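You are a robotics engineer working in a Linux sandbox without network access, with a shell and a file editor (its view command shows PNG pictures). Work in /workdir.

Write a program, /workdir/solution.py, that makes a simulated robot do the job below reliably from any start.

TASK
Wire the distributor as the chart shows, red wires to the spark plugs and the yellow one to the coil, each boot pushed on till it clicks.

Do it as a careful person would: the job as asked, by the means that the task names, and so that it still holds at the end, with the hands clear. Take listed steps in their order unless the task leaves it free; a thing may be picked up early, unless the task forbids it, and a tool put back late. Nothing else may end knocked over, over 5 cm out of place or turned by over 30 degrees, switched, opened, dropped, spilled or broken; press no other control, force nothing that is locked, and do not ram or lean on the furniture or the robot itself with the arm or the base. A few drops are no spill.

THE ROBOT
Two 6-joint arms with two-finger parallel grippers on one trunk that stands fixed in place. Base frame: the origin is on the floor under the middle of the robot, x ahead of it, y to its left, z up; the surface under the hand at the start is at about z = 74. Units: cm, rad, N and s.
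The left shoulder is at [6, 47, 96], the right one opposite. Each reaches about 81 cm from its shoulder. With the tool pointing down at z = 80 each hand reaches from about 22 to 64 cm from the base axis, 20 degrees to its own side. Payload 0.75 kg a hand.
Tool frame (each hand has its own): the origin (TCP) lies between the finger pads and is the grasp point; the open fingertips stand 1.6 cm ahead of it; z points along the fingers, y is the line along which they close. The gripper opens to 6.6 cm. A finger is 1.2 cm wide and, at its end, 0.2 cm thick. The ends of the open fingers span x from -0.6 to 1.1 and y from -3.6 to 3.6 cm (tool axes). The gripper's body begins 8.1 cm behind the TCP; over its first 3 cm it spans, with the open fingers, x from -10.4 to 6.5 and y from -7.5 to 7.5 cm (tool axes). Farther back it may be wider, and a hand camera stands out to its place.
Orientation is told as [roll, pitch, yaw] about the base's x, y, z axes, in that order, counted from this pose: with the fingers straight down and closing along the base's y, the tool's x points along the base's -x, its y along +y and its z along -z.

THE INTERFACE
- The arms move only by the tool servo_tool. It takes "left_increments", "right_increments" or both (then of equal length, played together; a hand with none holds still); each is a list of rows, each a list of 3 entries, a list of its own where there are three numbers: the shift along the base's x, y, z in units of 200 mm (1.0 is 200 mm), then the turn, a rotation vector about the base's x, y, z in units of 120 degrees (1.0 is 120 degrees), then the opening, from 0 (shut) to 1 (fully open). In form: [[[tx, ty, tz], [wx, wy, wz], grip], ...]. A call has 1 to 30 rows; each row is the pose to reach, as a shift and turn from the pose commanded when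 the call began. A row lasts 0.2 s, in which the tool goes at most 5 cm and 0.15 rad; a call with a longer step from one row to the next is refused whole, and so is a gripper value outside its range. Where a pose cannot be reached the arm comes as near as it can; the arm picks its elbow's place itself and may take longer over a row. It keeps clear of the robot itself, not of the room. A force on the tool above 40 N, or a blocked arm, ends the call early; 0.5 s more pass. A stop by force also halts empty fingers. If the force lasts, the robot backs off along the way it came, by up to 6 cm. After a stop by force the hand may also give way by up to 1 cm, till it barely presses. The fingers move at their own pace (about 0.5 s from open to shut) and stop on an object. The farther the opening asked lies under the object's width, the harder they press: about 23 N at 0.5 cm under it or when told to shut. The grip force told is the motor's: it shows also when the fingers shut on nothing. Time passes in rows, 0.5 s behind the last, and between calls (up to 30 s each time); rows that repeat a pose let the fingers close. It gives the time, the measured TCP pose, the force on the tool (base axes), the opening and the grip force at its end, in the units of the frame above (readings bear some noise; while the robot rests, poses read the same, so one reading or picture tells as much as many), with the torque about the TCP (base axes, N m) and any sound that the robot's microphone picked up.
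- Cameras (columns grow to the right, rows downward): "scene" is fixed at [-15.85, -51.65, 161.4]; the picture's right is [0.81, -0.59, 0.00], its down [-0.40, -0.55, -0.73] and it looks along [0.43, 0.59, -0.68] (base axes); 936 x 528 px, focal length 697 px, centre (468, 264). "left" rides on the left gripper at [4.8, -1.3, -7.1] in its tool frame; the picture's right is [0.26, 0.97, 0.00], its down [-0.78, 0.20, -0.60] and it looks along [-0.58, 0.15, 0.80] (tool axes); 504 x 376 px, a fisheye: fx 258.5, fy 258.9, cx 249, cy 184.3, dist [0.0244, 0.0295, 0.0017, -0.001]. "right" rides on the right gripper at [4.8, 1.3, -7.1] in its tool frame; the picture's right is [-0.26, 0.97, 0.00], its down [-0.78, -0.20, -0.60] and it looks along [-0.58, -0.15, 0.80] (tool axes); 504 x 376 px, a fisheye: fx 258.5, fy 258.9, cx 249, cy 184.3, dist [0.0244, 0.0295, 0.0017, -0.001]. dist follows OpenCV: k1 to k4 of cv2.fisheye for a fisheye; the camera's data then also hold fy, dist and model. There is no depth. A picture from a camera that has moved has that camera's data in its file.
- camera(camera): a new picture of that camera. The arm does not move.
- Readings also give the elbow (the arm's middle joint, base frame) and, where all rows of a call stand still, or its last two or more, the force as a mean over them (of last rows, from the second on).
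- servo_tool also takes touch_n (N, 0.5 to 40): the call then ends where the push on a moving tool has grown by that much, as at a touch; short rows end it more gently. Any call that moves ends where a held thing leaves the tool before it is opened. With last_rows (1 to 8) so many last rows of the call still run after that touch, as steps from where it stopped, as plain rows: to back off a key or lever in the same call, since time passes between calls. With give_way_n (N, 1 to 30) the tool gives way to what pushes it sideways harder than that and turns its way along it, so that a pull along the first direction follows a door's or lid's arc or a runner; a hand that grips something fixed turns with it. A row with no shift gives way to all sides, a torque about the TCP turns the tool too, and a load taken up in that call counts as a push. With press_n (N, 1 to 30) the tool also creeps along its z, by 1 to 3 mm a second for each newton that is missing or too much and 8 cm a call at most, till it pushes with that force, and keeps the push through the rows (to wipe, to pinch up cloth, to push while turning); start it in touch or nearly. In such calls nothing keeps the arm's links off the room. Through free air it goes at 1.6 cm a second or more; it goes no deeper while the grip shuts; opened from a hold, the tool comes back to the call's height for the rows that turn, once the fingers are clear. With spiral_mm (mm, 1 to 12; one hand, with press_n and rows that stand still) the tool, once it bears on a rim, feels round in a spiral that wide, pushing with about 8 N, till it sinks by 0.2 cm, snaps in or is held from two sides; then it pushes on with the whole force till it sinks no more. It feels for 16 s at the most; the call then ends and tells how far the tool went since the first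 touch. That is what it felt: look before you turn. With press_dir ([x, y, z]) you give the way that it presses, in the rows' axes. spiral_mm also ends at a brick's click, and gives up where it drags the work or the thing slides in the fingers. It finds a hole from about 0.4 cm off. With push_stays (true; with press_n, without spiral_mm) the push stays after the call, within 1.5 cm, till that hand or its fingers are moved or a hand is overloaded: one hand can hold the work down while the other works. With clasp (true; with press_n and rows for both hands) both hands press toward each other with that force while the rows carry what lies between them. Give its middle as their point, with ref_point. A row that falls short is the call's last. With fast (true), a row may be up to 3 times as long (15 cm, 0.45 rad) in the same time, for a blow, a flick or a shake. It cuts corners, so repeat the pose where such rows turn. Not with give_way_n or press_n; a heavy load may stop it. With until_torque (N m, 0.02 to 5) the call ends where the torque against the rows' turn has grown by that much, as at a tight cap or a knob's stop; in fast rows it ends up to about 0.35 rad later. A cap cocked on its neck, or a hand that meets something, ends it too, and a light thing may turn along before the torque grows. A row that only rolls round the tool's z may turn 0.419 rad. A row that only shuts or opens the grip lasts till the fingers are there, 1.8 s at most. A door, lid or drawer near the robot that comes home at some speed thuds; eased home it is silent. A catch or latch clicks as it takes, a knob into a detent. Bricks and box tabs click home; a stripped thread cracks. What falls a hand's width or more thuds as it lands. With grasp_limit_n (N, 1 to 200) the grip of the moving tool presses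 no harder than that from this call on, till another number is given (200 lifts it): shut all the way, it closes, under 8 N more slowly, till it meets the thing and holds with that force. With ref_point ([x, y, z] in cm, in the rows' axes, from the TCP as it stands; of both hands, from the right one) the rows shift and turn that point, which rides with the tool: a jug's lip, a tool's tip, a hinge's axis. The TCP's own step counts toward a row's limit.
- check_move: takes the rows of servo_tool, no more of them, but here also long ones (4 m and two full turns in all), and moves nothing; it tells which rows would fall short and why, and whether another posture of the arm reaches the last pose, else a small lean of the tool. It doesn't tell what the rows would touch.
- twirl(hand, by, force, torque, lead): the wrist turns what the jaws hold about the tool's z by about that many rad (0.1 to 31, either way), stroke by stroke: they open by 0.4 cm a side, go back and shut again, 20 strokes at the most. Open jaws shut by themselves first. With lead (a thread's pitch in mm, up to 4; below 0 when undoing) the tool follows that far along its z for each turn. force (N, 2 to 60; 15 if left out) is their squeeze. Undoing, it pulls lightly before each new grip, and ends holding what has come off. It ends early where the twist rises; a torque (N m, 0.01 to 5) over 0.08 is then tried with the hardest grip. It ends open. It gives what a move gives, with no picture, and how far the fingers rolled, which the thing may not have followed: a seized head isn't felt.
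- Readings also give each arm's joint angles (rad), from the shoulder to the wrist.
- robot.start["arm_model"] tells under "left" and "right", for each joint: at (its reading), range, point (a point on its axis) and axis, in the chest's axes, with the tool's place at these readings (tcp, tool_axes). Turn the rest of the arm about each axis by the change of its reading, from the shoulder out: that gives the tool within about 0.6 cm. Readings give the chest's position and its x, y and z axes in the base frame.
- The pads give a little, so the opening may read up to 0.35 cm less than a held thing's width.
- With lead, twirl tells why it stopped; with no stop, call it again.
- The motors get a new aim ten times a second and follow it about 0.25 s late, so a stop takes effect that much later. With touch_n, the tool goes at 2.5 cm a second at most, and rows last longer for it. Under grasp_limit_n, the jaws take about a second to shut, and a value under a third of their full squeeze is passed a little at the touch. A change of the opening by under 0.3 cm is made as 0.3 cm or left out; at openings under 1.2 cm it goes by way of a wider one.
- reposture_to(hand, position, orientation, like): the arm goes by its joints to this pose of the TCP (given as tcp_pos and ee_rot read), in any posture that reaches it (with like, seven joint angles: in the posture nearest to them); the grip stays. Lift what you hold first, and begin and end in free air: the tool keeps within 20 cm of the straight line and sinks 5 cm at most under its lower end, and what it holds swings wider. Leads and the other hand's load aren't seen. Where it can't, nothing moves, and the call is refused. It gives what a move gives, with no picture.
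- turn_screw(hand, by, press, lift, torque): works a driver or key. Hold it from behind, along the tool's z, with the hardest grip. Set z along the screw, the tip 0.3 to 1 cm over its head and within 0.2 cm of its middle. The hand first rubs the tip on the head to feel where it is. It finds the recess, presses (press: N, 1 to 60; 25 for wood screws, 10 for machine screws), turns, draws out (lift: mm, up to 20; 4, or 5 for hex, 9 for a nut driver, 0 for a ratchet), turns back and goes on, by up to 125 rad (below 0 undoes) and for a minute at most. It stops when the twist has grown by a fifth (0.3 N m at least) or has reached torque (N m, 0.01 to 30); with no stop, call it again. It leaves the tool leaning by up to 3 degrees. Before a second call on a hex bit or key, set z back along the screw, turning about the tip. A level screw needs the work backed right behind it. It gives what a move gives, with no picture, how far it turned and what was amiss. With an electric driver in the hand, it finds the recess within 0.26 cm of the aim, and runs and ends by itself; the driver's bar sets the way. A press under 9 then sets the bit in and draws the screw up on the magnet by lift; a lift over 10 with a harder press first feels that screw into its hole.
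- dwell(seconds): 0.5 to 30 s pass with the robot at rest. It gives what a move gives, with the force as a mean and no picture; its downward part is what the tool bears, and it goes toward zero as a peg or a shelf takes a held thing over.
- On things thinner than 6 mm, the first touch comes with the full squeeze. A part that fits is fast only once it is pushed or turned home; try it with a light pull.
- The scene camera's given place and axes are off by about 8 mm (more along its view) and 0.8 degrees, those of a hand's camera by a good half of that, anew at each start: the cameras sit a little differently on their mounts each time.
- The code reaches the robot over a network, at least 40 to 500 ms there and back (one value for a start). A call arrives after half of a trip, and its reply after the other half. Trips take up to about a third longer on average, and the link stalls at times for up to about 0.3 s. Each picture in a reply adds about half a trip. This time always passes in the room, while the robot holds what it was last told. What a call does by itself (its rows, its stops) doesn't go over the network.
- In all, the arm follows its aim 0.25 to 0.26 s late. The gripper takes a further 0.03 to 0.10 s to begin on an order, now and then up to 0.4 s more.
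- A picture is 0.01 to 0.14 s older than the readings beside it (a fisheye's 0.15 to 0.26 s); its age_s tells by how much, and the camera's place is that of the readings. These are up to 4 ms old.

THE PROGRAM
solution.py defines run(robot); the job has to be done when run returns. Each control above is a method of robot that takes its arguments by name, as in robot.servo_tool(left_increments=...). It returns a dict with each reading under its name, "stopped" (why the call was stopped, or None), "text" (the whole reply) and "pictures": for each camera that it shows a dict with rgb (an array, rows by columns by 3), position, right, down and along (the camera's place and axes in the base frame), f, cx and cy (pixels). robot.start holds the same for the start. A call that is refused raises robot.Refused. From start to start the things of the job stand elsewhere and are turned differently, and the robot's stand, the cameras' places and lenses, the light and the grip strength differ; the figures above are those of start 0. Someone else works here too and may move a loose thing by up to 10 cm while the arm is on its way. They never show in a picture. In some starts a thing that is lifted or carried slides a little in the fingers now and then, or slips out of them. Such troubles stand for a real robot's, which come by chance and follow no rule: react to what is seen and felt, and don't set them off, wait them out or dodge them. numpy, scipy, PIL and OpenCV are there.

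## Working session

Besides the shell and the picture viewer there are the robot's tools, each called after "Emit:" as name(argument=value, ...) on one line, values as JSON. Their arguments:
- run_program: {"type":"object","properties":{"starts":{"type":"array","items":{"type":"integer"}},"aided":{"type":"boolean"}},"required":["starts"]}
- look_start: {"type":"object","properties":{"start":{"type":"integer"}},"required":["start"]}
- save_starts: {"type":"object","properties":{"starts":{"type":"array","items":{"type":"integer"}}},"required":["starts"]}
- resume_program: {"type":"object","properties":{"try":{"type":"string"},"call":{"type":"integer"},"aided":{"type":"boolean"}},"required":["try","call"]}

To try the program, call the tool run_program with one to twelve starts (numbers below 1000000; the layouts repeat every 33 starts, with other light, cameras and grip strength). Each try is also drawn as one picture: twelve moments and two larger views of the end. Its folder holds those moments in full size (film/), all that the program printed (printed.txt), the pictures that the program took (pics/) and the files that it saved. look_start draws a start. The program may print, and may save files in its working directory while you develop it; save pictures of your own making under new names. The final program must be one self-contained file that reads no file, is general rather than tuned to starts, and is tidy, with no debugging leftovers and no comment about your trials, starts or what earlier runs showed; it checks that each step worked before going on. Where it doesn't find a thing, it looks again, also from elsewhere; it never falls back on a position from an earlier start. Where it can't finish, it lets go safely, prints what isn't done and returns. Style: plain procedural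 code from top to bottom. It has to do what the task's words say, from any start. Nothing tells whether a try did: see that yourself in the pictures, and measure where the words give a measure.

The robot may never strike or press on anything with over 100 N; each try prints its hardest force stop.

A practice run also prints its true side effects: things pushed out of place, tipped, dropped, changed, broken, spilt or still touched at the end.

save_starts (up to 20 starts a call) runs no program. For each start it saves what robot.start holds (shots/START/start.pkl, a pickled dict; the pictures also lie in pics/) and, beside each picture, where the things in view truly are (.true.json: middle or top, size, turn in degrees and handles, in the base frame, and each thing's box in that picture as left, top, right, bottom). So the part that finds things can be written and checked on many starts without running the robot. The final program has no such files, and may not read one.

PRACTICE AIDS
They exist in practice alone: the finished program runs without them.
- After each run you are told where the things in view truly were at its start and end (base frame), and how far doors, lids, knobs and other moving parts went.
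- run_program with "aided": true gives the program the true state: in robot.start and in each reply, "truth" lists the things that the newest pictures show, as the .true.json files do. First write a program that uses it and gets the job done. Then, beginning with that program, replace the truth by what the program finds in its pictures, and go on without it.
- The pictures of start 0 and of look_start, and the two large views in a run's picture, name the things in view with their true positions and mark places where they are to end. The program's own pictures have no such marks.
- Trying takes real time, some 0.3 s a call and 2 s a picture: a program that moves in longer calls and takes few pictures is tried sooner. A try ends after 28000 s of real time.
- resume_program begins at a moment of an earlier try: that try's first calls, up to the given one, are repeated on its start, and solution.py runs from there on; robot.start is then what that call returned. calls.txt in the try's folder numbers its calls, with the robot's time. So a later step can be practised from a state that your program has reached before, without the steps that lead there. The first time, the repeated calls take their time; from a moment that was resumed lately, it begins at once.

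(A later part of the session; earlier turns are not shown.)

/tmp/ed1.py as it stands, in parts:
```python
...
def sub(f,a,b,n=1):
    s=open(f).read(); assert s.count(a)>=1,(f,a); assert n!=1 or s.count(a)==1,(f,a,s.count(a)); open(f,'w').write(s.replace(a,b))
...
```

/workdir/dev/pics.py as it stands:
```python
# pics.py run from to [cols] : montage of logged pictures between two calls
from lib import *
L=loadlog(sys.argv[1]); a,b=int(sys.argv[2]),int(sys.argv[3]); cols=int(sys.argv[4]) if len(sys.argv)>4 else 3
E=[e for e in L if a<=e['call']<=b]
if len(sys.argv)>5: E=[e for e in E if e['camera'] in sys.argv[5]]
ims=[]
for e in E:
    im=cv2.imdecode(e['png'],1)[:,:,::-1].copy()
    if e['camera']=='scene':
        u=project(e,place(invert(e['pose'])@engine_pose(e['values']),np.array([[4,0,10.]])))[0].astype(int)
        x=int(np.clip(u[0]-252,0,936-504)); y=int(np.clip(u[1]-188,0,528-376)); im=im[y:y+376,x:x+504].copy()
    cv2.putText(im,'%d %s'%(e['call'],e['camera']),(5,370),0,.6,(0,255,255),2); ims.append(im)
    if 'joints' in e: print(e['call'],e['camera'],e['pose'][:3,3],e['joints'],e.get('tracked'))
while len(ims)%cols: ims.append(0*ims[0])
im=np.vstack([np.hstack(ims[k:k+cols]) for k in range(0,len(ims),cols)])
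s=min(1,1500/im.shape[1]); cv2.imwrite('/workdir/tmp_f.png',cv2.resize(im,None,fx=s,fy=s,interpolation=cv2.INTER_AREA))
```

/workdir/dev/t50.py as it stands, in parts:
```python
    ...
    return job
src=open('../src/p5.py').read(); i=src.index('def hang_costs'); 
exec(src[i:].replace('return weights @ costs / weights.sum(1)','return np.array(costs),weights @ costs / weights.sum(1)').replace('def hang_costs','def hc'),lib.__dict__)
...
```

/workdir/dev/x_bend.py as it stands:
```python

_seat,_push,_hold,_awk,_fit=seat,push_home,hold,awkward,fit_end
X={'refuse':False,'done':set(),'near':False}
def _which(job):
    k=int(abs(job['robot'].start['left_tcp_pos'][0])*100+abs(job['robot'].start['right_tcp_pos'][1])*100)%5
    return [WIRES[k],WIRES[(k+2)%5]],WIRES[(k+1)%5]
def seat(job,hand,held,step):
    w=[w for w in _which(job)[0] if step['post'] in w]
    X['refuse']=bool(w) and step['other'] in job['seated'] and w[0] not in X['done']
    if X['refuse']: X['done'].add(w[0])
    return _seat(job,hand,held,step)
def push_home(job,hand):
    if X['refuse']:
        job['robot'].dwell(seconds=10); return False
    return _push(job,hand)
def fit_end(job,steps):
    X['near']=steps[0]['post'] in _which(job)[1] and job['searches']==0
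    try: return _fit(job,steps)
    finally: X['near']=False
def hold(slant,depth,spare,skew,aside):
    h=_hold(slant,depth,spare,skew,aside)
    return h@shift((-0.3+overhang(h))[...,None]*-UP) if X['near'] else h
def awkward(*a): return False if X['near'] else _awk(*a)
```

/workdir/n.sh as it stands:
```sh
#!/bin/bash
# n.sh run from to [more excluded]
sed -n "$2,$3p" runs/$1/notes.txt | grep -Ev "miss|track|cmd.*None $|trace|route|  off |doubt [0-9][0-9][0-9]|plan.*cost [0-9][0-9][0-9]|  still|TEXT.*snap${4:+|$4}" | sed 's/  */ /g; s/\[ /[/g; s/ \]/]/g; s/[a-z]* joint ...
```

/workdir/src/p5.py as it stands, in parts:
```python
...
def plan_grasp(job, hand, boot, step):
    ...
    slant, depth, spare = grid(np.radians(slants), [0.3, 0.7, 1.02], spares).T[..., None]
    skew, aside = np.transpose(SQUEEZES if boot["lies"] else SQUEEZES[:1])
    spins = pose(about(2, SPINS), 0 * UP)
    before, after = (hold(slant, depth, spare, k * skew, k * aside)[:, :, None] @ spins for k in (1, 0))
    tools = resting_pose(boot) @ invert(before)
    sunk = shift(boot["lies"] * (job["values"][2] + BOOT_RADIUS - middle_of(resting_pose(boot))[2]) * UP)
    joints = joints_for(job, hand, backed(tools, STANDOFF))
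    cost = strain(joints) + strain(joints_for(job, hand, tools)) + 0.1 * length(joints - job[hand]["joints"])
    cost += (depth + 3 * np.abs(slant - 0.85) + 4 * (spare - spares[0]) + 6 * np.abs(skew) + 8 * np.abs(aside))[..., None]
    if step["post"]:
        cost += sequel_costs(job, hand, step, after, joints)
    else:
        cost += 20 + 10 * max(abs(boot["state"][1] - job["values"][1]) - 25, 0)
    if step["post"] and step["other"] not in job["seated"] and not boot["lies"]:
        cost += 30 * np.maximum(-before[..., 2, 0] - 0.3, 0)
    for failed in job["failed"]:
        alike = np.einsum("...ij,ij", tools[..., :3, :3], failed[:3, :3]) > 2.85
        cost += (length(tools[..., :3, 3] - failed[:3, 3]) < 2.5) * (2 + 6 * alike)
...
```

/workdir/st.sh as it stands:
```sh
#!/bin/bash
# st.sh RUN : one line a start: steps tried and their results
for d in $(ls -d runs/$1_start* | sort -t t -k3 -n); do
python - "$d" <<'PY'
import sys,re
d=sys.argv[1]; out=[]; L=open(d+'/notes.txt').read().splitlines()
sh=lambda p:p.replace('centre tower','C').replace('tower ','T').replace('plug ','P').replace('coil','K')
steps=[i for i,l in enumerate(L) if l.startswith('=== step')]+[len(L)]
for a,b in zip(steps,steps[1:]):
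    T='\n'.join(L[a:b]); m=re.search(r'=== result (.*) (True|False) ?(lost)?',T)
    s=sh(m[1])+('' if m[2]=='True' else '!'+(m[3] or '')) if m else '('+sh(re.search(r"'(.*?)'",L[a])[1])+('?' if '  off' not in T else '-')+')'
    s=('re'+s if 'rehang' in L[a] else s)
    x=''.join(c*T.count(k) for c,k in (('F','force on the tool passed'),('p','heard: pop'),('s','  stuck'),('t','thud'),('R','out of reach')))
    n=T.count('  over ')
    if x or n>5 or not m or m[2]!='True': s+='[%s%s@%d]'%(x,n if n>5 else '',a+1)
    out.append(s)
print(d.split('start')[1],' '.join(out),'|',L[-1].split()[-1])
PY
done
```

```bash
cd /workdir && python - <<'E'
exec(open('/tmp/ed1.py').read())
sub('src/p5.py','''    cost += (depth + 3 * np.abs(slant - 0.85) + 4 * (spare - spares[0]) + 6 * np.abs(skew) + 8 * np.abs(aside))[..., None]
''','''    cost += (depth + 3 * np.abs(slant - 0.85) + 4 * (spare - spares[0]))[..., None]
    cost += (6 * np.abs(skew) + 8 * np.abs(aside))[..., None]
''')
E
python build.py dev dev/x_bend.py
```

```text
(no output)
```

Emit:
run_program(starts=[300,307,310,311,312,313,314,315], aided=true)

```text
start 300: the program ran to its end; ended at 1080 s after 539 calls; force stops 0; side effects: none; picture: runs/034_start300/film.png
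truly, at the start (base frame, cm): red plug wire middle [37.9, 40.7, 74.4]; red boot middle [22.9, 39.8, 74.9], turned -96.0 degrees; red boot middle [52.5, 36.8, 74.9], turned -96.0 degrees; red plug wire middle [36.0, 46.1, 74.4]; red boot middle [21.1, 44.0, 74.9], turned -91.0 degrees; red boot middle [50.9, 43.4, 74.9], turned -91.0 degrees; red plug wire middle [36.5, 55.3, 74.4]; red boot middle [21.4, 54.1, 74.9], turned -95.0 degrees; red boot middle [51.1, 51.7, 74.9], turned -95.0 degrees; red plug wire middle [44.2, -9.9, 74.4]; red boot middle [29.3, -7.8, 74.9], turned -89.0 degrees; red boot middle [59.1, -7.1, 74.9], turned -89.0 degrees; yellow coil wire middle [37.7, -21.4, 74.4]; yellow boot middle [22.9, -24.4, 74.9], turned -69.0 degrees; yellow boot middle [50.8, -13.9, 74.9], turned -69.0 degrees; float middle [40.0, -77.5, 75.4], turned -90.0 degrees
truly, at the end (base frame, cm): red plug wire middle [38.4, 14.4, 94.6]; red boot middle [42.7, 11.0, 85.5], turned -45.0 degrees; red boot middle [34.1, 17.7, 86.9], turned 125.0 degrees; red plug wire middle [35.0, 24.5, 93.4]; red boot middle [29.0, 17.6, 86.9], turned -114.0 degrees; red boot middle [42.6, 27.0, 85.6], turned -47.0 degrees; red plug wire middle [35.1, 17.2, 93.7]; red boot middle [28.9, 12.4, 86.9], turned -84.0 degrees; red boot middle [42.7, 19.0, 85.5], turned 37.0 degrees; red plug wire middle [39.1, 7.2, 94.4]; red boot middle [34.1, 12.4, 86.9], turned -73.0 degrees; red boot middle [42.7, 2.9, 85.5], turned 106.0 degrees; yellow coil wire middle [32.2, 9.2, 96.2]; yellow boot middle [31.6, 15.1, 88.2], turned -70.0 degrees; yellow boot middle [31.1, 2.4, 87.9], turned 109.0 degrees

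start 307: the program ran to its end; ended at 3074 s after 1185 calls; force stops 4, the hardest at 44 N; side effects: none; picture: runs/034_start307/film.png
truly, at the start (base frame, cm): red plug wire middle [44.4, 34.7, 74.4]; red boot middle [29.4, 33.8, 74.9], turned -95.0 degrees; red boot middle [59.0, 30.9, 74.9], turned -95.0 degrees; red plug wire middle [43.9, 43.0, 74.4]; red boot middle [28.9, 42.0, 74.9], turned -95.0 degrees; red boot middle [58.5, 39.2, 74.9], turned -95.0 degrees; red plug wire middle [41.2, 49.9, 74.4]; red boot middle [26.2, 50.9, 74.9], turned -103.0 degrees; red boot middle [55.2, 44.2, 74.9], turned -103.0 degrees; red plug wire middle [45.2, -15.2, 74.4]; red boot middle [30.8, -10.6, 74.9], turned -99.0 degrees; red boot middle [60.3, -15.0, 74.9], turned -99.0 degrees; yellow coil wire middle [41.3, -25.3, 74.4]; yellow boot middle [26.4, -22.9, 74.9], turned -90.0 degrees; yellow boot middle [56.2, -22.9, 74.9], turned -90.0 degrees
truly, at the end (base frame, cm): red plug wire middle [42.5, 7.7, 94.3]; red boot middle [39.1, 12.6, 86.9], turned 101.0 degrees; red boot middle [47.8, 5.9, 85.5], turned -44.0 degrees; red plug wire middle [40.5, 18.3, 93.6]; red boot middle [33.9, 12.6, 86.9], turned -85.0 degrees; red boot middle [47.7, 22.0, 85.5], turned 64.0 degrees; red plug wire middle [37.9, 11.3, 90.2]; red boot middle [34.0, 7.2, 87.0], turned 37.0 degrees; red boot middle [47.5, 14.1, 85.6], turned 141.0 degrees; red plug wire middle [46.0, -1.7, 88.6]; red boot middle [39.1, 7.2, 87.2], turned -40.0 degrees; red boot middle [50.2, -8.2, 78.1], turned 146.0 degrees; yellow coil wire middle [46.0, -5.2, 87.2]; yellow boot middle [50.9, -8.9, 76.1], turned -173.0 degrees; yellow boot middle [36.1, -2.5, 87.9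], turned 17.0 degrees
Not done: no boot on the tower 4
Not done: no boot on the centre tower
Not done: no boot on the plug 4

start 310: the program ran to its end; ended at 979 s after 526 calls; force stops 0; side effects: none; picture: runs/034_start310/film.png
truly, at the start (base frame, cm): red plug wire middle [48.6, 22.3, 74.4]; red boot middle [33.5, 22.0, 74.9], turned -98.0 degrees; red boot middle [63.1, 17.9, 74.9], turned -98.0 degrees; red plug wire middle [40.2, 30.4, 74.4]; red boot middle [25.4, 27.4, 74.9], turned -88.0 degrees; red boot middle [55.2, 28.6, 74.9], turned -88.0 degrees; red plug wire middle [48.4, 35.2, 74.4]; red boot middle [33.4, 35.9, 74.9], turned -102.0 degrees; red boot middle [62.5, 29.7, 74.9], turned -102.0 degrees; red plug wire middle [47.8, -22.8, 74.4]; red boot middle [32.4, -21.2, 74.9], turned -82.0 degrees; red boot middle [63.2, -21.9, 74.9], turned -102.0 degrees; yellow coil wire middle [56.5, -29.5, 74.4]; yellow boot middle [41.8, -33.4, 74.9], turned -66.0 degrees; yellow boot middle [69.1, -21.3, 74.9], turned -66.0 degrees; wiring chart middle [77.9, 36.1, 87.3], turned -91.0 degrees
truly, at the end (base frame, cm): red plug wire middle [39.8, 2.9, 93.5]; red boot middle [33.9, -2.6, 86.9], turned -76.0 degrees; red boot middle [47.7, 4.0, 85.5], turned -20.0 degrees; red plug wire middle [42.0, -2.5, 94.1]; red boot middle [47.7, -4.2, 85.6], turned -16.0 degrees; red boot middle [39.1, 2.7, 86.9], turned 63.0 degrees; red plug wire middle [39.7, 9.1, 93.3]; red boot middle [33.9, 2.6, 86.9], turned -76.0 degrees; red boot middle [47.7, 12.0, 85.5], turned -14.0 degrees; red plug wire middle [43.8, -7.6, 94.3]; red boot middle [39.0, -2.5, 86.9], turned -50.0 degrees; red boot middle [47.7, -12.0,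 85.5], turned 105.0 degrees; yellow coil wire middle [38.4, -5.2, 95.6]; yellow boot middle [36.5, 0.0, 88.2], turned 18.0 degrees; yellow boot middle [36.0, -12.5, 87.9], turned 111.0 degrees

start 311: the program ran to its end; ended at 1645 s after 750 calls; force stops 0; side effects: none; picture: runs/034_start311/film.png
truly, at the start (base frame, cm): red plug wire middle [39.8, 39.9, 74.4]; red boot middle [25.5, 35.2, 74.9], turned -81.0 degrees; red boot middle [54.9, 39.8, 74.9], turned -81.0 degrees; red plug wire middle [41.9, 47.5, 74.4]; red boot middle [26.9, 45.4, 74.9], turned -91.0 degrees; red boot middle [56.7, 44.9, 74.9], turned -91.0 degrees; red plug wire middle [41.5, 55.7, 74.4]; red boot middle [26.4, 55.8, 74.9], turned -99.0 degrees; red boot middle [55.8, 50.9, 74.9], turned -99.0 degrees; red plug wire middle [40.7, -12.5, 74.4]; red boot middle [25.7, -10.5, 74.9], turned -88.0 degrees; red boot middle [55.5, -9.6, 74.9], turned -88.0 degrees; yellow coil wire middle [46.2, -20.1, 74.4]; yellow boot middle [31.3, -22.0, 74.9], turned -74.0 degrees; yellow boot middle [59.8, -13.5, 74.9], turned -73.0 degrees
truly, at the end (base frame, cm): red plug wire middle [42.4, 12.6, 94.2]; red boot middle [47.8, 11.0, 85.5], turned 33.0 degrees; red boot middle [39.1, 17.6, 86.9], turned 79.0 degrees; red plug wire middle [39.7, 17.9, 93.4]; red boot middle [33.9, 12.4, 86.9], turned -75.0 degrees; red boot middle [47.7, 19.0, 85.5], turned -26.0 degrees; red plug wire middle [40.4, 23.3, 93.6]; red boot middle [33.9, 17.6, 86.9], turned -86.0 degrees; red boot middle [47.7, 27.1, 85.5], turned 56.0 degrees; red plug wire middle [42.4, 6.2, 94.0]; red boot middle [39.1, 12.4, 86.9], turned -58.0 degrees; red boot middle [47.7, 3.0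, 85.5], turned -167.0 degrees; yellow coil wire middle [37.8, 10.3, 95.6]; yellow boot middle [36.5, 15.1, 88.1], turned 25.0 degrees; yellow boot middle [36.0, 2.5, 87.9], turned 122.0 degrees; booster middle [35.5, -77.5, 75.8], turned -20.0 degrees

start 312: the program ran to its end; ended at 921 s after 489 calls; force stops 0; side effects: none; picture: runs/034_start312/film.png
truly, at the start (base frame, cm): red plug wire middle [49.0, 26.7, 74.4]; red boot middle [34.0, 25.1, 74.9], turned -93.0 degrees; red boot middle [63.7, 23.5, 74.9], turned -93.0 degrees; red plug wire middle [47.1, 31.3, 74.4]; red boot middle [32.1, 30.2, 74.9], turned -95.0 degrees; red boot middle [61.7, 27.6, 74.9], turned -95.0 degrees; red plug wire middle [47.5, 41.9, 74.4]; red boot middle [32.7, 39.3, 74.9], turned -89.0 degrees; red boot middle [62.5, 39.7, 74.9], turned -89.0 degrees; red plug wire middle [56.8, -21.4, 74.4]; red boot middle [41.9, -23.9, 74.9], turned -71.0 degrees; red boot middle [70.1, -14.3, 74.9], turned -71.0 degrees; yellow coil wire middle [55.9, -29.3, 74.4]; yellow boot middle [40.9, -30.8, 74.9], turned -75.0 degrees; yellow boot middle [69.7, -23.0, 74.9], turned -75.0 degrees
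truly, at the end (base frame, cm): red plug wire middle [44.8, 2.9, 93.4]; red boot middle [38.9, -2.6, 86.9], turned -79.0 degrees; red boot middle [52.7, 4.0, 85.5], turned -28.0 degrees; red plug wire middle [46.9, -2.6, 94.1]; red boot middle [52.7, -4.1, 85.5], turned 9.0 degrees; red boot middle [44.1, 2.6, 86.9], turned 36.0 degrees; red plug wire middle [45.1, 8.6, 93.5]; red boot middle [38.9, 2.5, 86.9], turned -96.0 degrees; red boot middle [52.7, 12.0, 85.5], turned -1.0 degrees; red plug wire middle [48.7, -7.8, 94.3]; red boot middle [44.0, -2.5, 87.0], turned -65.0 degrees; red boot middle [52.7, -12.2, 85.6], turned 105.0 degrees; yellow coil wire middle [40.9, -6.5, 96.2]; yellow boot middle [41.5, 0.1, 88.1], turned -103.0 degrees; yellow boot middle [41.0, -12.5, 87.9], turned 95.0 degrees

start 313: the program ran to its end; ended at 1004 s after 484 calls; force stops 0; side effects: none; picture: runs/034_start313/film.png
truly, at the start (base frame, cm): red plug wire middle [48.3, 30.6, 74.4]; red boot middle [33.6, 26.9, 74.9], turned -85.0 degrees; red boot middle [63.3, 29.5, 74.9], turned -85.0 degrees; red plug wire middle [44.7, 35.2, 74.4]; red boot middle [30.0, 31.8, 74.9], turned -86.0 degrees; red boot middle [59.7, 33.7, 74.9], turned -87.0 degrees; red plug wire middle [48.9, 44.5, 74.4]; red boot middle [34.3, 40.7, 74.9], turned -85.0 degrees; red boot middle [64.0, 43.5, 74.9], turned -85.0 degrees; red plug wire middle [53.8, -22.3, 74.4]; red boot middle [38.8, -20.4, 74.9], turned -88.0 degrees; red boot middle [68.6, -19.2, 74.9], turned -88.0 degrees; yellow coil wire middle [55.1, -28.2, 74.4]; yellow boot middle [40.0, -27.9, 74.9], turned -82.0 degrees; yellow boot middle [69.5, -23.6, 74.9], turned -82.0 degrees
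truly, at the end (base frame, cm): red plug wire middle [44.6, 8.2, 93.3]; red boot middle [38.9, 2.4, 86.9], turned -76.0 degrees; red boot middle [52.7, 9.1, 85.5], turned -31.0 degrees; red plug wire middle [47.1, 3.3, 94.1]; red boot middle [52.7, 1.0, 85.5], turned -89.0 degrees; red boot middle [44.1, 7.7, 86.9], turned 23.0 degrees; red plug wire middle [44.6, 14.2, 93.2]; red boot middle [38.9, 7.6, 86.9], turned -69.0 degrees; red boot middle [52.7, 17.0, 85.5], turned -13.0 degrees; red plug wire middle [48.2, -3.2, 94.3]; red boot middle [44.1, 2.4, 86.9], turned -65.0 degrees; red boot middle [52.7, -7.1, 85.6], turned 143.0 degrees; yellow coil wire middle [42.6, -0.1, 95.7]; yellow boot middle [41.4, 5.0, 88.2], turned -6.0 degrees; yellow boot middle [41.0, -7.6, 87.9], turned 129.0 degrees

start 314: the program ran to its end; ended at 1467 s after 730 calls; force stops 2, the hardest at 40 N; side effects: none; picture: runs/034_start314/film.png
truly, at the start (base frame, cm): red plug wire middle [39.6, 37.2, 74.4]; red boot middle [24.8, 34.6, 74.9], turned -89.0 degrees; red boot middle [54.6, 35.0, 74.9], turned -89.0 degrees; red plug wire middle [47.4, 41.8, 74.4]; red boot middle [32.4, 39.8, 74.9], turned -92.0 degrees; red boot middle [62.2, 38.9, 74.9], turned -92.0 degrees; red plug wire middle [46.1, 52.3, 74.4]; red boot middle [31.2, 54.3, 74.9], turned -107.0 degrees; red boot middle [59.7, 45.7, 74.9], turned -107.0 degrees; red plug wire middle [48.2, -16.7, 75.0]; red boot middle [33.3, -15.8, 74.9], turned -86.0 degrees; red boot middle [63.0, -13.6, 74.9], turned -87.0 degrees; yellow coil wire middle [41.1, -17.7, 75.2]; yellow boot middle [26.6, -14.5, 75.0], turned -94.0 degrees; yellow boot middle [56.4, -16.6, 74.9],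 turned -94.0 degrees
truly, at the end (base frame, cm): red plug wire middle [46.4, 11.2, 90.0]; red boot middle [47.8, 5.9, 85.6], turned -91.0 degrees; red boot middle [39.1, 12.6, 86.9], turned -160.0 degrees; red plug wire middle [39.5, 13.2, 93.3]; red boot middle [33.9, 7.4, 86.9], turned -75.0 degrees; red boot middle [47.7, 14.1, 85.5], turned -14.0 degrees; red plug wire middle [40.7, 17.8, 93.8]; red boot middle [33.8, 12.7, 86.9], turned -160.0 degrees; red boot middle [47.7, 22.0, 85.5], turned 4.0 degrees; red plug wire middle [43.0, 1.3, 93.9]; red boot middle [39.1, 7.4, 86.9], turned -31.0 degrees; red boot middle [47.7, -2.0, 85.5], turned 178.0 degrees; yellow coil wire middle [35.8, 4.9, 95.9]; yellow boot middle [36.5, 10.3, 88.3], turned -79.0 degrees; yellow boot middle [36.1, -2.6, 88.0], turned 100.0 degrees

start 315: the program ran to its end; ended at 1832 s after 773 calls; force stops 1, the hardest at 40 N; side effects: none; picture: runs/034_start315/film.png
truly, at the start (base frame, cm): red plug wire middle [34.5, 36.0, 74.4]; red boot middle [19.7, 33.7, 74.9], turned -90.0 degrees; red boot middle [49.5, 33.6, 74.9], turned -90.0 degrees; red plug wire middle [39.2, 39.8, 74.4]; red boot middle [24.3, 37.4, 74.9], turned -90.0 degrees; red boot middle [54.1, 37.4, 74.9], turned -90.0 degrees; red plug wire middle [40.1, 49.1, 74.4]; red boot middle [25.0, 49.3, 74.9], turned -100.0 degrees; red boot middle [54.3, 44.2, 74.9], turned -100.0 degrees; red plug wire middle [48.2, -10.1, 74.4]; red boot middle [33.3, -12.9, 74.9], turned -70.0 degrees; red boot middle [61.3, -2.7, 74.9], turned -70.0 degrees; yellow coil wire middle [35.5, -22.0, 74.4]; yellow boot middle [20.8, -18.3, 74.9], turned -95.0 degrees; yellow boot middle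 [50.5, -20.8, 74.9], turned -95.0 degrees; wiring chart middle [71.7, 38.6, 87.3], turned -97.0 degrees
truly, at the end (base frame, cm): red plug wire middle [35.2, 18.6, 93.6]; red boot middle [28.9, 12.6, 86.9], turned -90.0 degrees; red boot middle [42.7, 22.1, 85.6], turned 49.0 degrees; red plug wire middle [34.9, 12.8, 93.5]; red boot middle [28.9, 7.4, 86.9], turned -87.0 degrees; red boot middle [42.7, 14.0, 85.5], turned -16.0 degrees; red plug wire middle [39.1, 9.4, 94.6]; red boot middle [42.8, 5.8, 85.6], turned -58.0 degrees; red boot middle [34.1, 12.7, 86.9], turned 125.0 degrees; red plug wire middle [36.9, -11.2, 86.8]; red boot middle [42.7, -2.0, 85.5], turned -156.0 degrees; red boot middle [32.9, -20.4, 76.2], turned 77.0 degrees; yellow coil wire middle [33.0, 4.6, 95.8]; yellow boot middle [31.4, 10.0, 88.2], turned -28.0 degrees; yellow boot middle [31.0, -2.6, 87.9], turned 112.0 degrees
Not done: no boot on the tower 4
```

```bash
cd /workdir && ./st.sh 034 | sort -n | cut -c1-620; grep -h -B1 -A1 "  higher" runs/034_start*/notes.txt | grep -v cmd | grep -v '^--' | tr -s ' ' | paste - - | cut -c1-110 | head -n 24
```

```text
300 P3 T3![sss9@154] T3 (T4-)[@361] T4 P4 K C T2 P2![sss9@843] P2 (T1-)[@1034] P1 (T1?)[@1150] reP1[p@1224] T1 | 539
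307 T3 P3 P4 T4 K C![sss9@496] C (T2-)[@706] T2 P2!lost[ps@846] P4![FF@958] P4![p@1003] (P4?)[@1073] re(T4?)[@1179] (P4?)[@1181] re(T4?)[@1284] (P4?)[@1286] re(T4?)[@1397] (P4-)[@1399] (P4?)[@1432] re(T4?)[@1536] (P4?)[@1538] C!lost[FFpp@1649] (P2?)[t@1722] reT2[p@1832] (P2?)[R@1910] re(T2?)[@2009] (P2-)[@2027] P2 (C-)[@2211] (C-)[@2269] (C-)[@2314] (C-)[@2365] (C-)[FF@2417] (C-)[FF@2489] (C-)[@2546] (C-)[@2615] (C-)[@2676] down aside K (C?)[@3111] T1 P1![sss9@3281] P1 | 1185
310 T3 P3 T4 P4![sss9@335] P4 C![sss10@529] K C T2 P2![sss9@981] P2 T1 P1 | 526
311 P3 T3![sss9@147] (T3-)[@268] (T3?)[@320] reP3[p@410] (T3?)[@488] reP3[p@580] (T3-)[@660] (T3?)[@714] reP3[p@817] T3 (T4-)[@981] P4 T4[s6@1120] K C![sss9@1363] C T2!lost[@1580] T2 P2 T1 P1 | 750
312 T3 P3![sss9@147] P3 aside T4 P4 C K T2 P2![sss9@784] P2 (T1-)[@972] P1 T1[s6@1094] | 489
313 T3 P3 T4 P4![sss10@317] P4 K[s7@528] C[s6@667] T2 P2![sss10@863] P2 T1 P1 | 484
314 (T3-)[@67] T3 P3![FFFFpssRR@214] (P3-)[@369] (P3-)[@440] reP3[p@495] T3![sss10@574] T3 (T4-)[@887] P4 T4![sss9@1029] T4 K C T2 P2 P1 T1![sss12@1644] (T1-)[@1784] T1 | 730
315 P3 T3[s7@171] aside T4 P4![sss9@480] (P4?)[@599] reP4[p@712] (T4?)[@788] reP4[p@883] (T4?)[@957] re(P4?)[FF@1046] (T4?)[@1073] reP4[p@1169] (T4?)[@1245] K C T2 P2 aside T1 P1![sss9@1775] P1 | 773
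 higher 0.45257116228162964 -0.17607843990822283	 stuck [-0.04 0.04 0.05] bias [-0.03 0.03 0. ]
 higher 0.4274571216491615 -0.13216455750940406	 stuck [-0.08 0.01 0.57] bias [-0.06 0.01 0. ]
 higher 0.1926338982515136 0.12183464289631679	 stuck [-0.16 0.11 0.42] bias [-0.17 0.08 0. ]
 higher 0.170252556102176 0.014823201467094482	 stuck [0.02 0.07 0.28] bias [-0.15 0.13 0. ]
 higher 0.3131784888267232 -0.2818801692257108	 stuck [ 0.03 -0. 0.32] bias [ 0.02 -0. 0. ]
 higher 0.41803765094843115 -0.6577047627793455	 stuck [ 0.02 -0.02 0.43] bias [ 0.01 -0.01 0. ]
 higher 0.24285498082910414 -0.553034624483473	 stuck [-0.03 -0.02 0.36] bias [-0.02 -0.01 0. ]
 higher 0.4341785700505745 -0.04139514517561477	 stuck [0.04 0.02 0.43] bias [0.03 0.01 0. ]
 higher 0.23977676811905374 -0.4868679536841417	 stuck [-0.03 0.08 0.19] bias [-0.02 0.05 0. ]
 higher 0.5951142741981169 0.16302882020363804	 stuck [ 0.05 -0.01 0.41] bias [ 0.03 -0.01 0. ]
 higher 0.3163880447521804 -0.1057813477892588	 stuck [-0.11 -0.02 0.42] bias [-0.05 -0.02 0. ]
 higher 0.1384976890293108 0.003458264704702646	 stuck [-0.04 0. 0.21] bias [-0.08 -0.02 0. ]
 higher 0.43516853090461716 -0.2482575847516258	 stuck [0.03 0.14 0.54] bias [0.02 0.1 0. ]
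```

```bash
cd /workdir && W=160 ./n.sh 034_start307 846 1003 'again|grip costs|   push|over|doubt [3-9][0-9]\.|plan.*cost [3-9][0-9]\.' | awk '!/held mouth/ || ++n%3==1' | head -n 42; echo ------; W=160 ./n.sh 034_start314 214 369 'again|grip costs|   push|doubt [3-9][0-9]\.|plan.*cost [3-9][0-9]\.' | head -n 30
```

```text
=== step ['plug 2'] call 318
 option [30.38 31.38 80. 0.08 -0.4 0.91] doubt 0.0 fit 0.99  TRUE [31.0, 31.2, 80.3] y82 t28
 plan left [30.38 31.38 80. 0.08 -0.4 0.91] cost 3.8 slant 40 depth 0.3 roll 250 gap 1.28
 option [40.37 -2.11 90.48 -0.12 0.41 -0.9] doubt 0.3 fit 0.86  TRUE [36.0, -2.5, 87.9] y121 t2
 plan left [30.38 31.38 80. 0.08 -0.4 0.91] cost 3.8 slant 40 depth 0.3 roll 250 gap 1.28
 plan left [30.41 31.61 80.32 0.08 -0.45 0.87] cost 3.1 slant 40 depth 0.3 roll 240 gap 1.03
 held mouth [0.91 0.01 1.02] axis [-0.63 0. -0.77] fit 1.00 w 1.68 world [30.37 31.6 80.29 0.08 -0.47 0.88] TRUE [31.1, 31.2, 80.3] y82 t29
 seat plug 2 spin 160 cost 2.2
 held mouth [0.94 -0. 0.98] axis [-0.63 0.01 -0.77] fit 1.00 w 1.68 world [47.3 14.51 86.84 0. 0. 1.] TRUE [47.8, 13.9, 86.8] y-35 t0
 cmd left 4 t 792.3 F [9.9, -6.4, -4.3] w 1.68 None snap
 higher 0.45257116228162964 -0.17607843990822283
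 stuck [-0.04 0.04 0.05] bias [-0.03 0.03 0.]
 TEXT 352  heard: pop
 seat plug 2 spin 160 cost 0.9
 put down -4.0 26.0 40.0 cost -4.6
 TEXT 355  stopped in row 7 (left hand): the held thing left the tool; the commanded pose is now the measured one
 cmd left 30 t 808.5 F [2.1, -1.3, 1.5] w 0.0 stopped in row 7 (left hand): the held thing left the tool; the commanded pose is now the measured one 
=== result plug 2 False lost
=== check 1 {'tower 3': 0.75, 'plug 3': 0.57, 'plug 4': 0.5, 'tower 4': 0.88, 'centre tower': 0.5, 'coil': 1.0, 'tower 2': 1.0}
=== step ['plug 4'] call 363
 option [47.37 -1.23 85.41 0.03 -0.05 1.] doubt 1.5 fit 0.98  TRUE [47.7, -2.0, 85.5] y169 t1
 plan right [47.37 -1.23 85.41 0.03 -0.05 1.] cost 1.1 slant 47 depth 0.3 roll 230 gap 0.90
 plan right [47.4 -1.56 85.6 0.01 -0.03 0.98] cost 0.6 slant 47 depth 0.3 roll 210 gap 1.07
 seat plug 4 spin 280 cost 0.2
 TEXT 375   stopped in row 3 (right hand): the force on the tool passed its limit at 44 N
 cmd right 13 t 852.4 F [0.0, -0.1, -0.2] w 1.56 stopped in row 3 (right hand): the force on the tool passed its limit at 44 N
=== result plug 4 False 
=== step ['plug 4'] call 379
------
=== step ['plug 3'] call 83
 option [33. -10.52 80.43 0.11 0.39 0.92] doubt 0.0 fit 0.96  TRUE [32.8, -10.7, 80.6] y-124 t29
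 plan left [33. -10.52 80.43 0.11 0.39 0.92] cost 3.6 slant 40 depth 0.3 roll 80 gap 1.60
 plan right [33. -10.52 80.43 0.11 0.39 0.92] cost 2.5 slant 40 depth 0.3 roll 80 gap 1.60
 plan right [32.99 -10.47 80.4 0.12 0.46 0.86] cost 2.2 slant 40 depth 0.3 roll 80 gap 1.53
 held mouth [0.97 0.12 1.16] axis [-0.64 -0.03 -0.77] fit 0.95 w 1.59 world [33.1 -10.43 80.26 0.12 0.44 0.89] TRUE [32.8, -10.6, 80.5] y-123 t28
 seat plug 3 spin 160 cost 1.5
 held mouth [0.99 0.11 1.15] axis [-0.64 -0.03 -0.77] fit 0.93 w 1.59 world [48.26 5.94 89.5 -0. 0.01 1.] TRUE [48.1, 5.8, 89.6] y-36 t1
 over [0.37 -0.21 4.15] lean [-0. 0.01]
 held mouth [0.99 0.09 1.15] axis [-0.64 -0.03 -0.76] fit 0.88 w 1.59 world [47.89 6.11 87.88 -0. 0.01 1.] TRUE [47.7, 6.0, 88.0] y-37 t1
 over [0.01 -0.03 2.53] lean [-0. 0.01]
 held mouth [0.99 0.1 1.15] axis [-0.64 -0.03 -0.77] fit 0.88 w 1.59 world [47.85 6.13 86.58 0. 0. 1.] TRUE [47.7, 5.9, 86.7] y-36 t0
 over [-0.04 0. 1.23] lean [0. 0.]
 held mouth [0.99 0.09 1.13] axis [-0.64 -0.04 -0.77] fit 0.89 w 1.59 world [47.91 6.14 85.54 0.03 -0.03 1.] TRUE [47.7, 5.9, 85.7] y-34 t3
 cmd right 2 t 273.9 F [17.4, 16.9, 0.6] w 1.57 None snap
 higher 0.23977676811905374 -0.4868679536841417
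 stuck [-0.03 0.08 0.19] bias [-0.02 0.05 0.]
 seat plug 3 spin 160 cost 0.6
 held mouth [1.34 0.05 2.64] axis [-0.46 -0.01 -0.89] fit 0.94 w 1.57 world [47.84 5.96 85.76 -0.04 -0.18 0.98] TRUE [47.6, 5.6, 86.0] y-32 t14
 over [0.06 0.14 0.44] lean [-0.04 -0.18]
 TEXT 121  heard: pop
 TEXT 131   stopped in row 1 (right hand): the force on the tool passed its limit at 40 N
 cmd right 1 t 291.8 F [-18.0, -18.6, -6.4] w 1.57 stopped in row 1 (right hand): the force on the tool passed its limit at 40 N
 held mouth [1.03 0.05 2.7] axis [-0.3 -0.01 -0.95] fit 0.90 w 1.57 world [47.88 5.91 86.21 -0.03 -0.18 0.98] TRUE [47.6, 5.6, 86.4] y-32 t12
 stuck [0.09 0.13 0.89] bias [0.04 0.14 0.]
 seat plug 3 spin 200 cost 104.3
 put down -4.0 -26.0 320.0 cost -4.7
 TEXT 135 right hand out of reach, approached as far as the arm can: row 7 (row 7: the arm is stretched; short by 1.1 cm and 0.0 rad) |  stops so far: 1, the ha
 TEXT 136 right hand out of reach, approached as far as the arm can: row 2 (row 2: the arm is stretched; short by 0.8 cm and 0.0 rad) |   stopped in row 3 (righ
 cmd right 30 t 299.6 F [-1.9, -1.0, 0.1] w 1.57 stopped in row 3 (right hand): the arm was blocked; the commanded pose is now the measured one 
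```

```bash
cd /workdir && grep -h -m2 "TEXT.*snap" runs/034_start315/notes.txt | cut -c1-120; W=150 ./n.sh 034_start315 599 1330 'again|grip costs|   push|over|held|upright|cmd|check|pop|doubt [3-9][0-9]\.' | head -n 50
```

```text
   TEXT 66 left joints allow a turn about the tool's z of: [4.887, -1.047] | head pan, tilt: [0.476, 1.016] | heard: sna
   TEXT 123 left joints allow a turn about the tool's z of: [1.571, -4.538] | head pan, tilt: [0.476, 1.016] | heard: sn
=== step ['plug 4'] call 224
 option [46.32 -6.49 76.13 -0.06 0.11 0.99] doubt 8.7 fit 0.98  TRUE [46.9, -7.7, 77.9] y140 t3
 option [46.98 -6.35 76.21 -0.03 0.09 1.] doubt 8.5 fit 0.97  TRUE [46.9, -7.7, 77.9] y140 t3
 option [46.47 -7.16 77.56 -0.04 -0. 1.] doubt 4.5 fit 0.97  TRUE [46.9, -7.7, 77.9] y140 t3
 plan right [46.47 -7.16 77.56 -0.04 -0. 1.] cost 50.6 slant 55 depth 1.0 roll 90 gap -0.18
 option [19.14 32.55 76.55 0.87 -0.26 0.42] doubt 9.0 fit 0.94  TRUE [19.7, 33.7, 74.9] y-90 t90
=== step rehang ['tower 4'] call 267
 plan right plug 4 cost 13.4
 seat plug 4 spin 220 cost 15.4
=== result plug 4 True 
=== step ['tower 4'] call 302
 option [38.39 17.94 78.68 -0.07 -0.21 0.98] doubt 1.3 fit 0.92  TRUE [38.9, 18.3, 79.0] y-43 t11
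 option [39.16 18.83 77.16 -0.01 -0.18 0.98] doubt 5.6 fit 0.93  TRUE [38.9, 18.3, 79.0] y-43 t11
=== step rehang ['plug 4'] call 338
 plan right plug 4 cost 15.5
 seat plug 4 spin 230 cost 8.5
=== result plug 4 True 
=== step ['tower 4'] call 372
 option [22.88 -4.49 76.1 -0. -0.1 1.] doubt 10.3 fit 1.00  TRUE [23.3, -4.4, 76.1] y21 t1
 plan right [22.88 -4.49 76.1 -0. -0.1 1.] cost 58.7 slant 55 depth 0.3 roll 150 gap -0.16
 option [22.81 -4.54 76.31 0.03 -0.05 1.] doubt 8.5 fit 0.92  TRUE [23.3, -4.4, 76.1] y21 t1
 plan right [22.81 -4.54 76.31 0.03 -0.05 1.] cost 53.3 slant 55 depth 0.7 roll 180 gap -0.11
 option [54.04 11.91 79.37 0.61 -0.34 0.71] doubt 28.6 fit 0.73  TRUE [42.8, 5.8, 85.6] y-58 t8
=== step rehang ['plug 4'] call 404
 plan right plug 4 cost 10.1
 TEXT 417  head pan, tilt: [0.476, 1.016] |  stopped in row 8 (right hand): the force on the tool passed its limit at 40 N
=== step ['tower 4'] call 419
=== step rehang ['plug 4'] call 458
 plan right plug 4 cost 18.1
 seat plug 4 spin 230 cost 6.1
=== result plug 4 True 
=== step ['tower 4'] call 493
=== step ['centre tower', 'coil'] call 526
```

```bash
cd /workdir && python dev/pics.py 034_start315 494 508 4 right,left | cut -c1-60; grep -o "heard: .*" -h runs/03[34]_start*/notes.txt | sed 's/ *|.*//' | sort | uniq -c
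```

```text
495 right [ 25.76 -32.21 106.73] [ 0.57 -0.34  2.1   0.26  1
497 right [ 48.19 -37.32 106.39] [ 0.2   0.31  1.34  0.37  1
499 right [ 13.06 -12.74 109.07] [ 1.3  -0.01  1.69 -0.1   1
501 right [ 46.3  -34.18 100.28] [ 0.21  0.39  1.47  0.59  1
504 right [  7.28 -22.18 100.49] [ 1.68 -0.34  2.35 -0.7   1
506 right [ 54.77 -35.13 106.42] [ 0.2   0.58  0.91  0.36  1
     23 heard: pop
    218 heard: snap
      1 heard: thud
```

View /workdir/tmp_f.png

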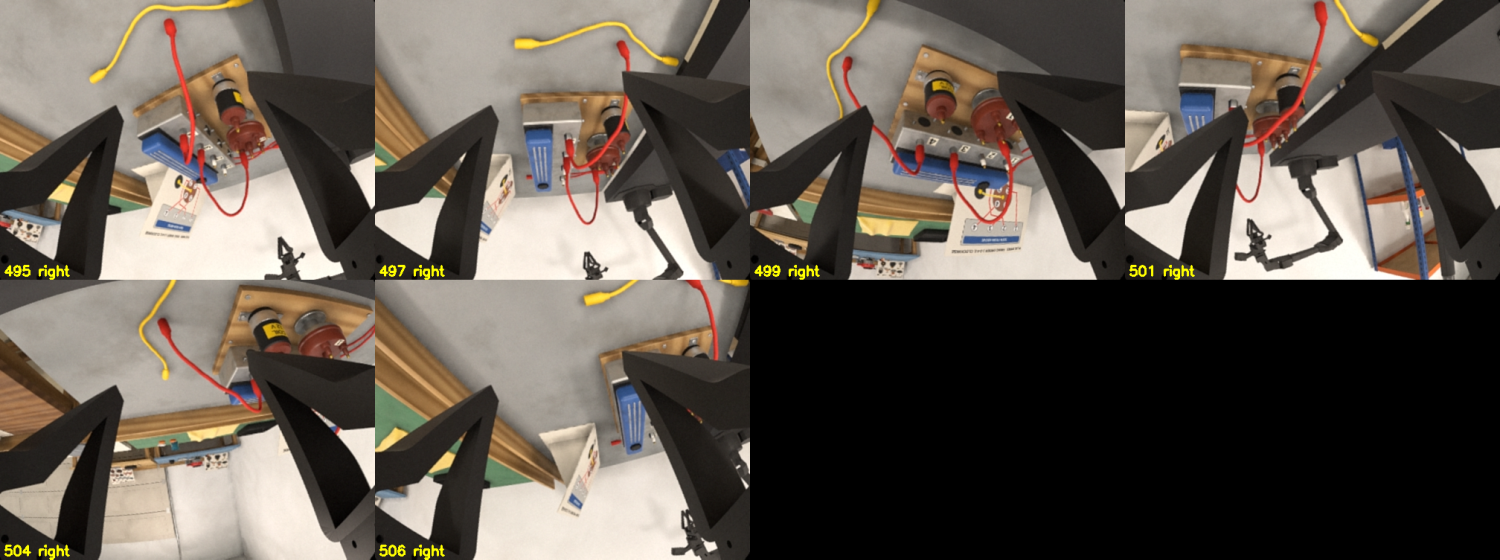

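```bash
cd /workdir && ls && wc -l src/*.py && cat build.py && cat dev/x_bend.py
```

```text
build.py
dev
final_v5.py
final_v7.py
final_v8.py
mk.sh
mont.py
n.sh
nt.sh
pics
resume.json
rs.sh
runs
shots
show.py
solution.py
src
src_v1
src_v2
src_v3
src_v4
src_v5
src_v6
src_v7
src_v8
src_v9
st.sh
start0
tmp_f.png
tmp_g.png
v
  236 src/p1.py
  347 src/p2.py
  235 src/p3.py
  172 src/p4.py
  195 src/p5.py
  330 src/p6.py
  215 src/p7.py
 1730 total
import sys,glob,re
# build.py dev [extra files] | final
mode=sys.argv[1]
src=''.join(open(f).read() for f in sorted(glob.glob('/workdir/src/p[0-9].py')))
if mode=='final':
    src=''.join(l for l in src.splitlines(True) if not l.rstrip().endswith('# dev'))
else:
    src+='\n'+open('/workdir/dev/hooks.py').read()+''.join(open(f).read() for f in sys.argv[2:])
open('/workdir/solution.py','w').write(src); compile(src,'solution.py','exec')

_seat,_push,_hold,_awk,_fit=seat,push_home,hold,awkward,fit_end
X={'refuse':False,'done':set(),'near':False}
def _which(job):
    k=int(abs(job['robot'].start['left_tcp_pos'][0])*100+abs(job['robot'].start['right_tcp_pos'][1])*100)%5
    return [WIRES[k],WIRES[(k+2)%5]],WIRES[(k+1)%5]
def seat(job,hand,held,step):
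    w=[w for w in _which(job)[0] if step['post'] in w]
    X['refuse']=bool(w) and step['other'] in job['seated'] and w[0] not in X['done']
    if X['refuse']: X['done'].add(w[0])
    return _seat(job,hand,held,step)
def push_home(job,hand):
    if X['refuse']:
        job['robot'].dwell(seconds=10); return False
    return _push(job,hand)
def fit_end(job,steps):
    X['near']=steps[0]['post'] in _which(job)[1] and job['searches']==0
    try: return _fit(job,steps)
    finally: X['near']=False
def hold(slant,depth,spare,skew,aside):
    h=_hold(slant,depth,spare,skew,aside)
    return h@shift((-0.3+overhang(h))[...,None]*-UP) if X['near'] else h
def awkward(*a): return False if X['near'] else _awk(*a)
```

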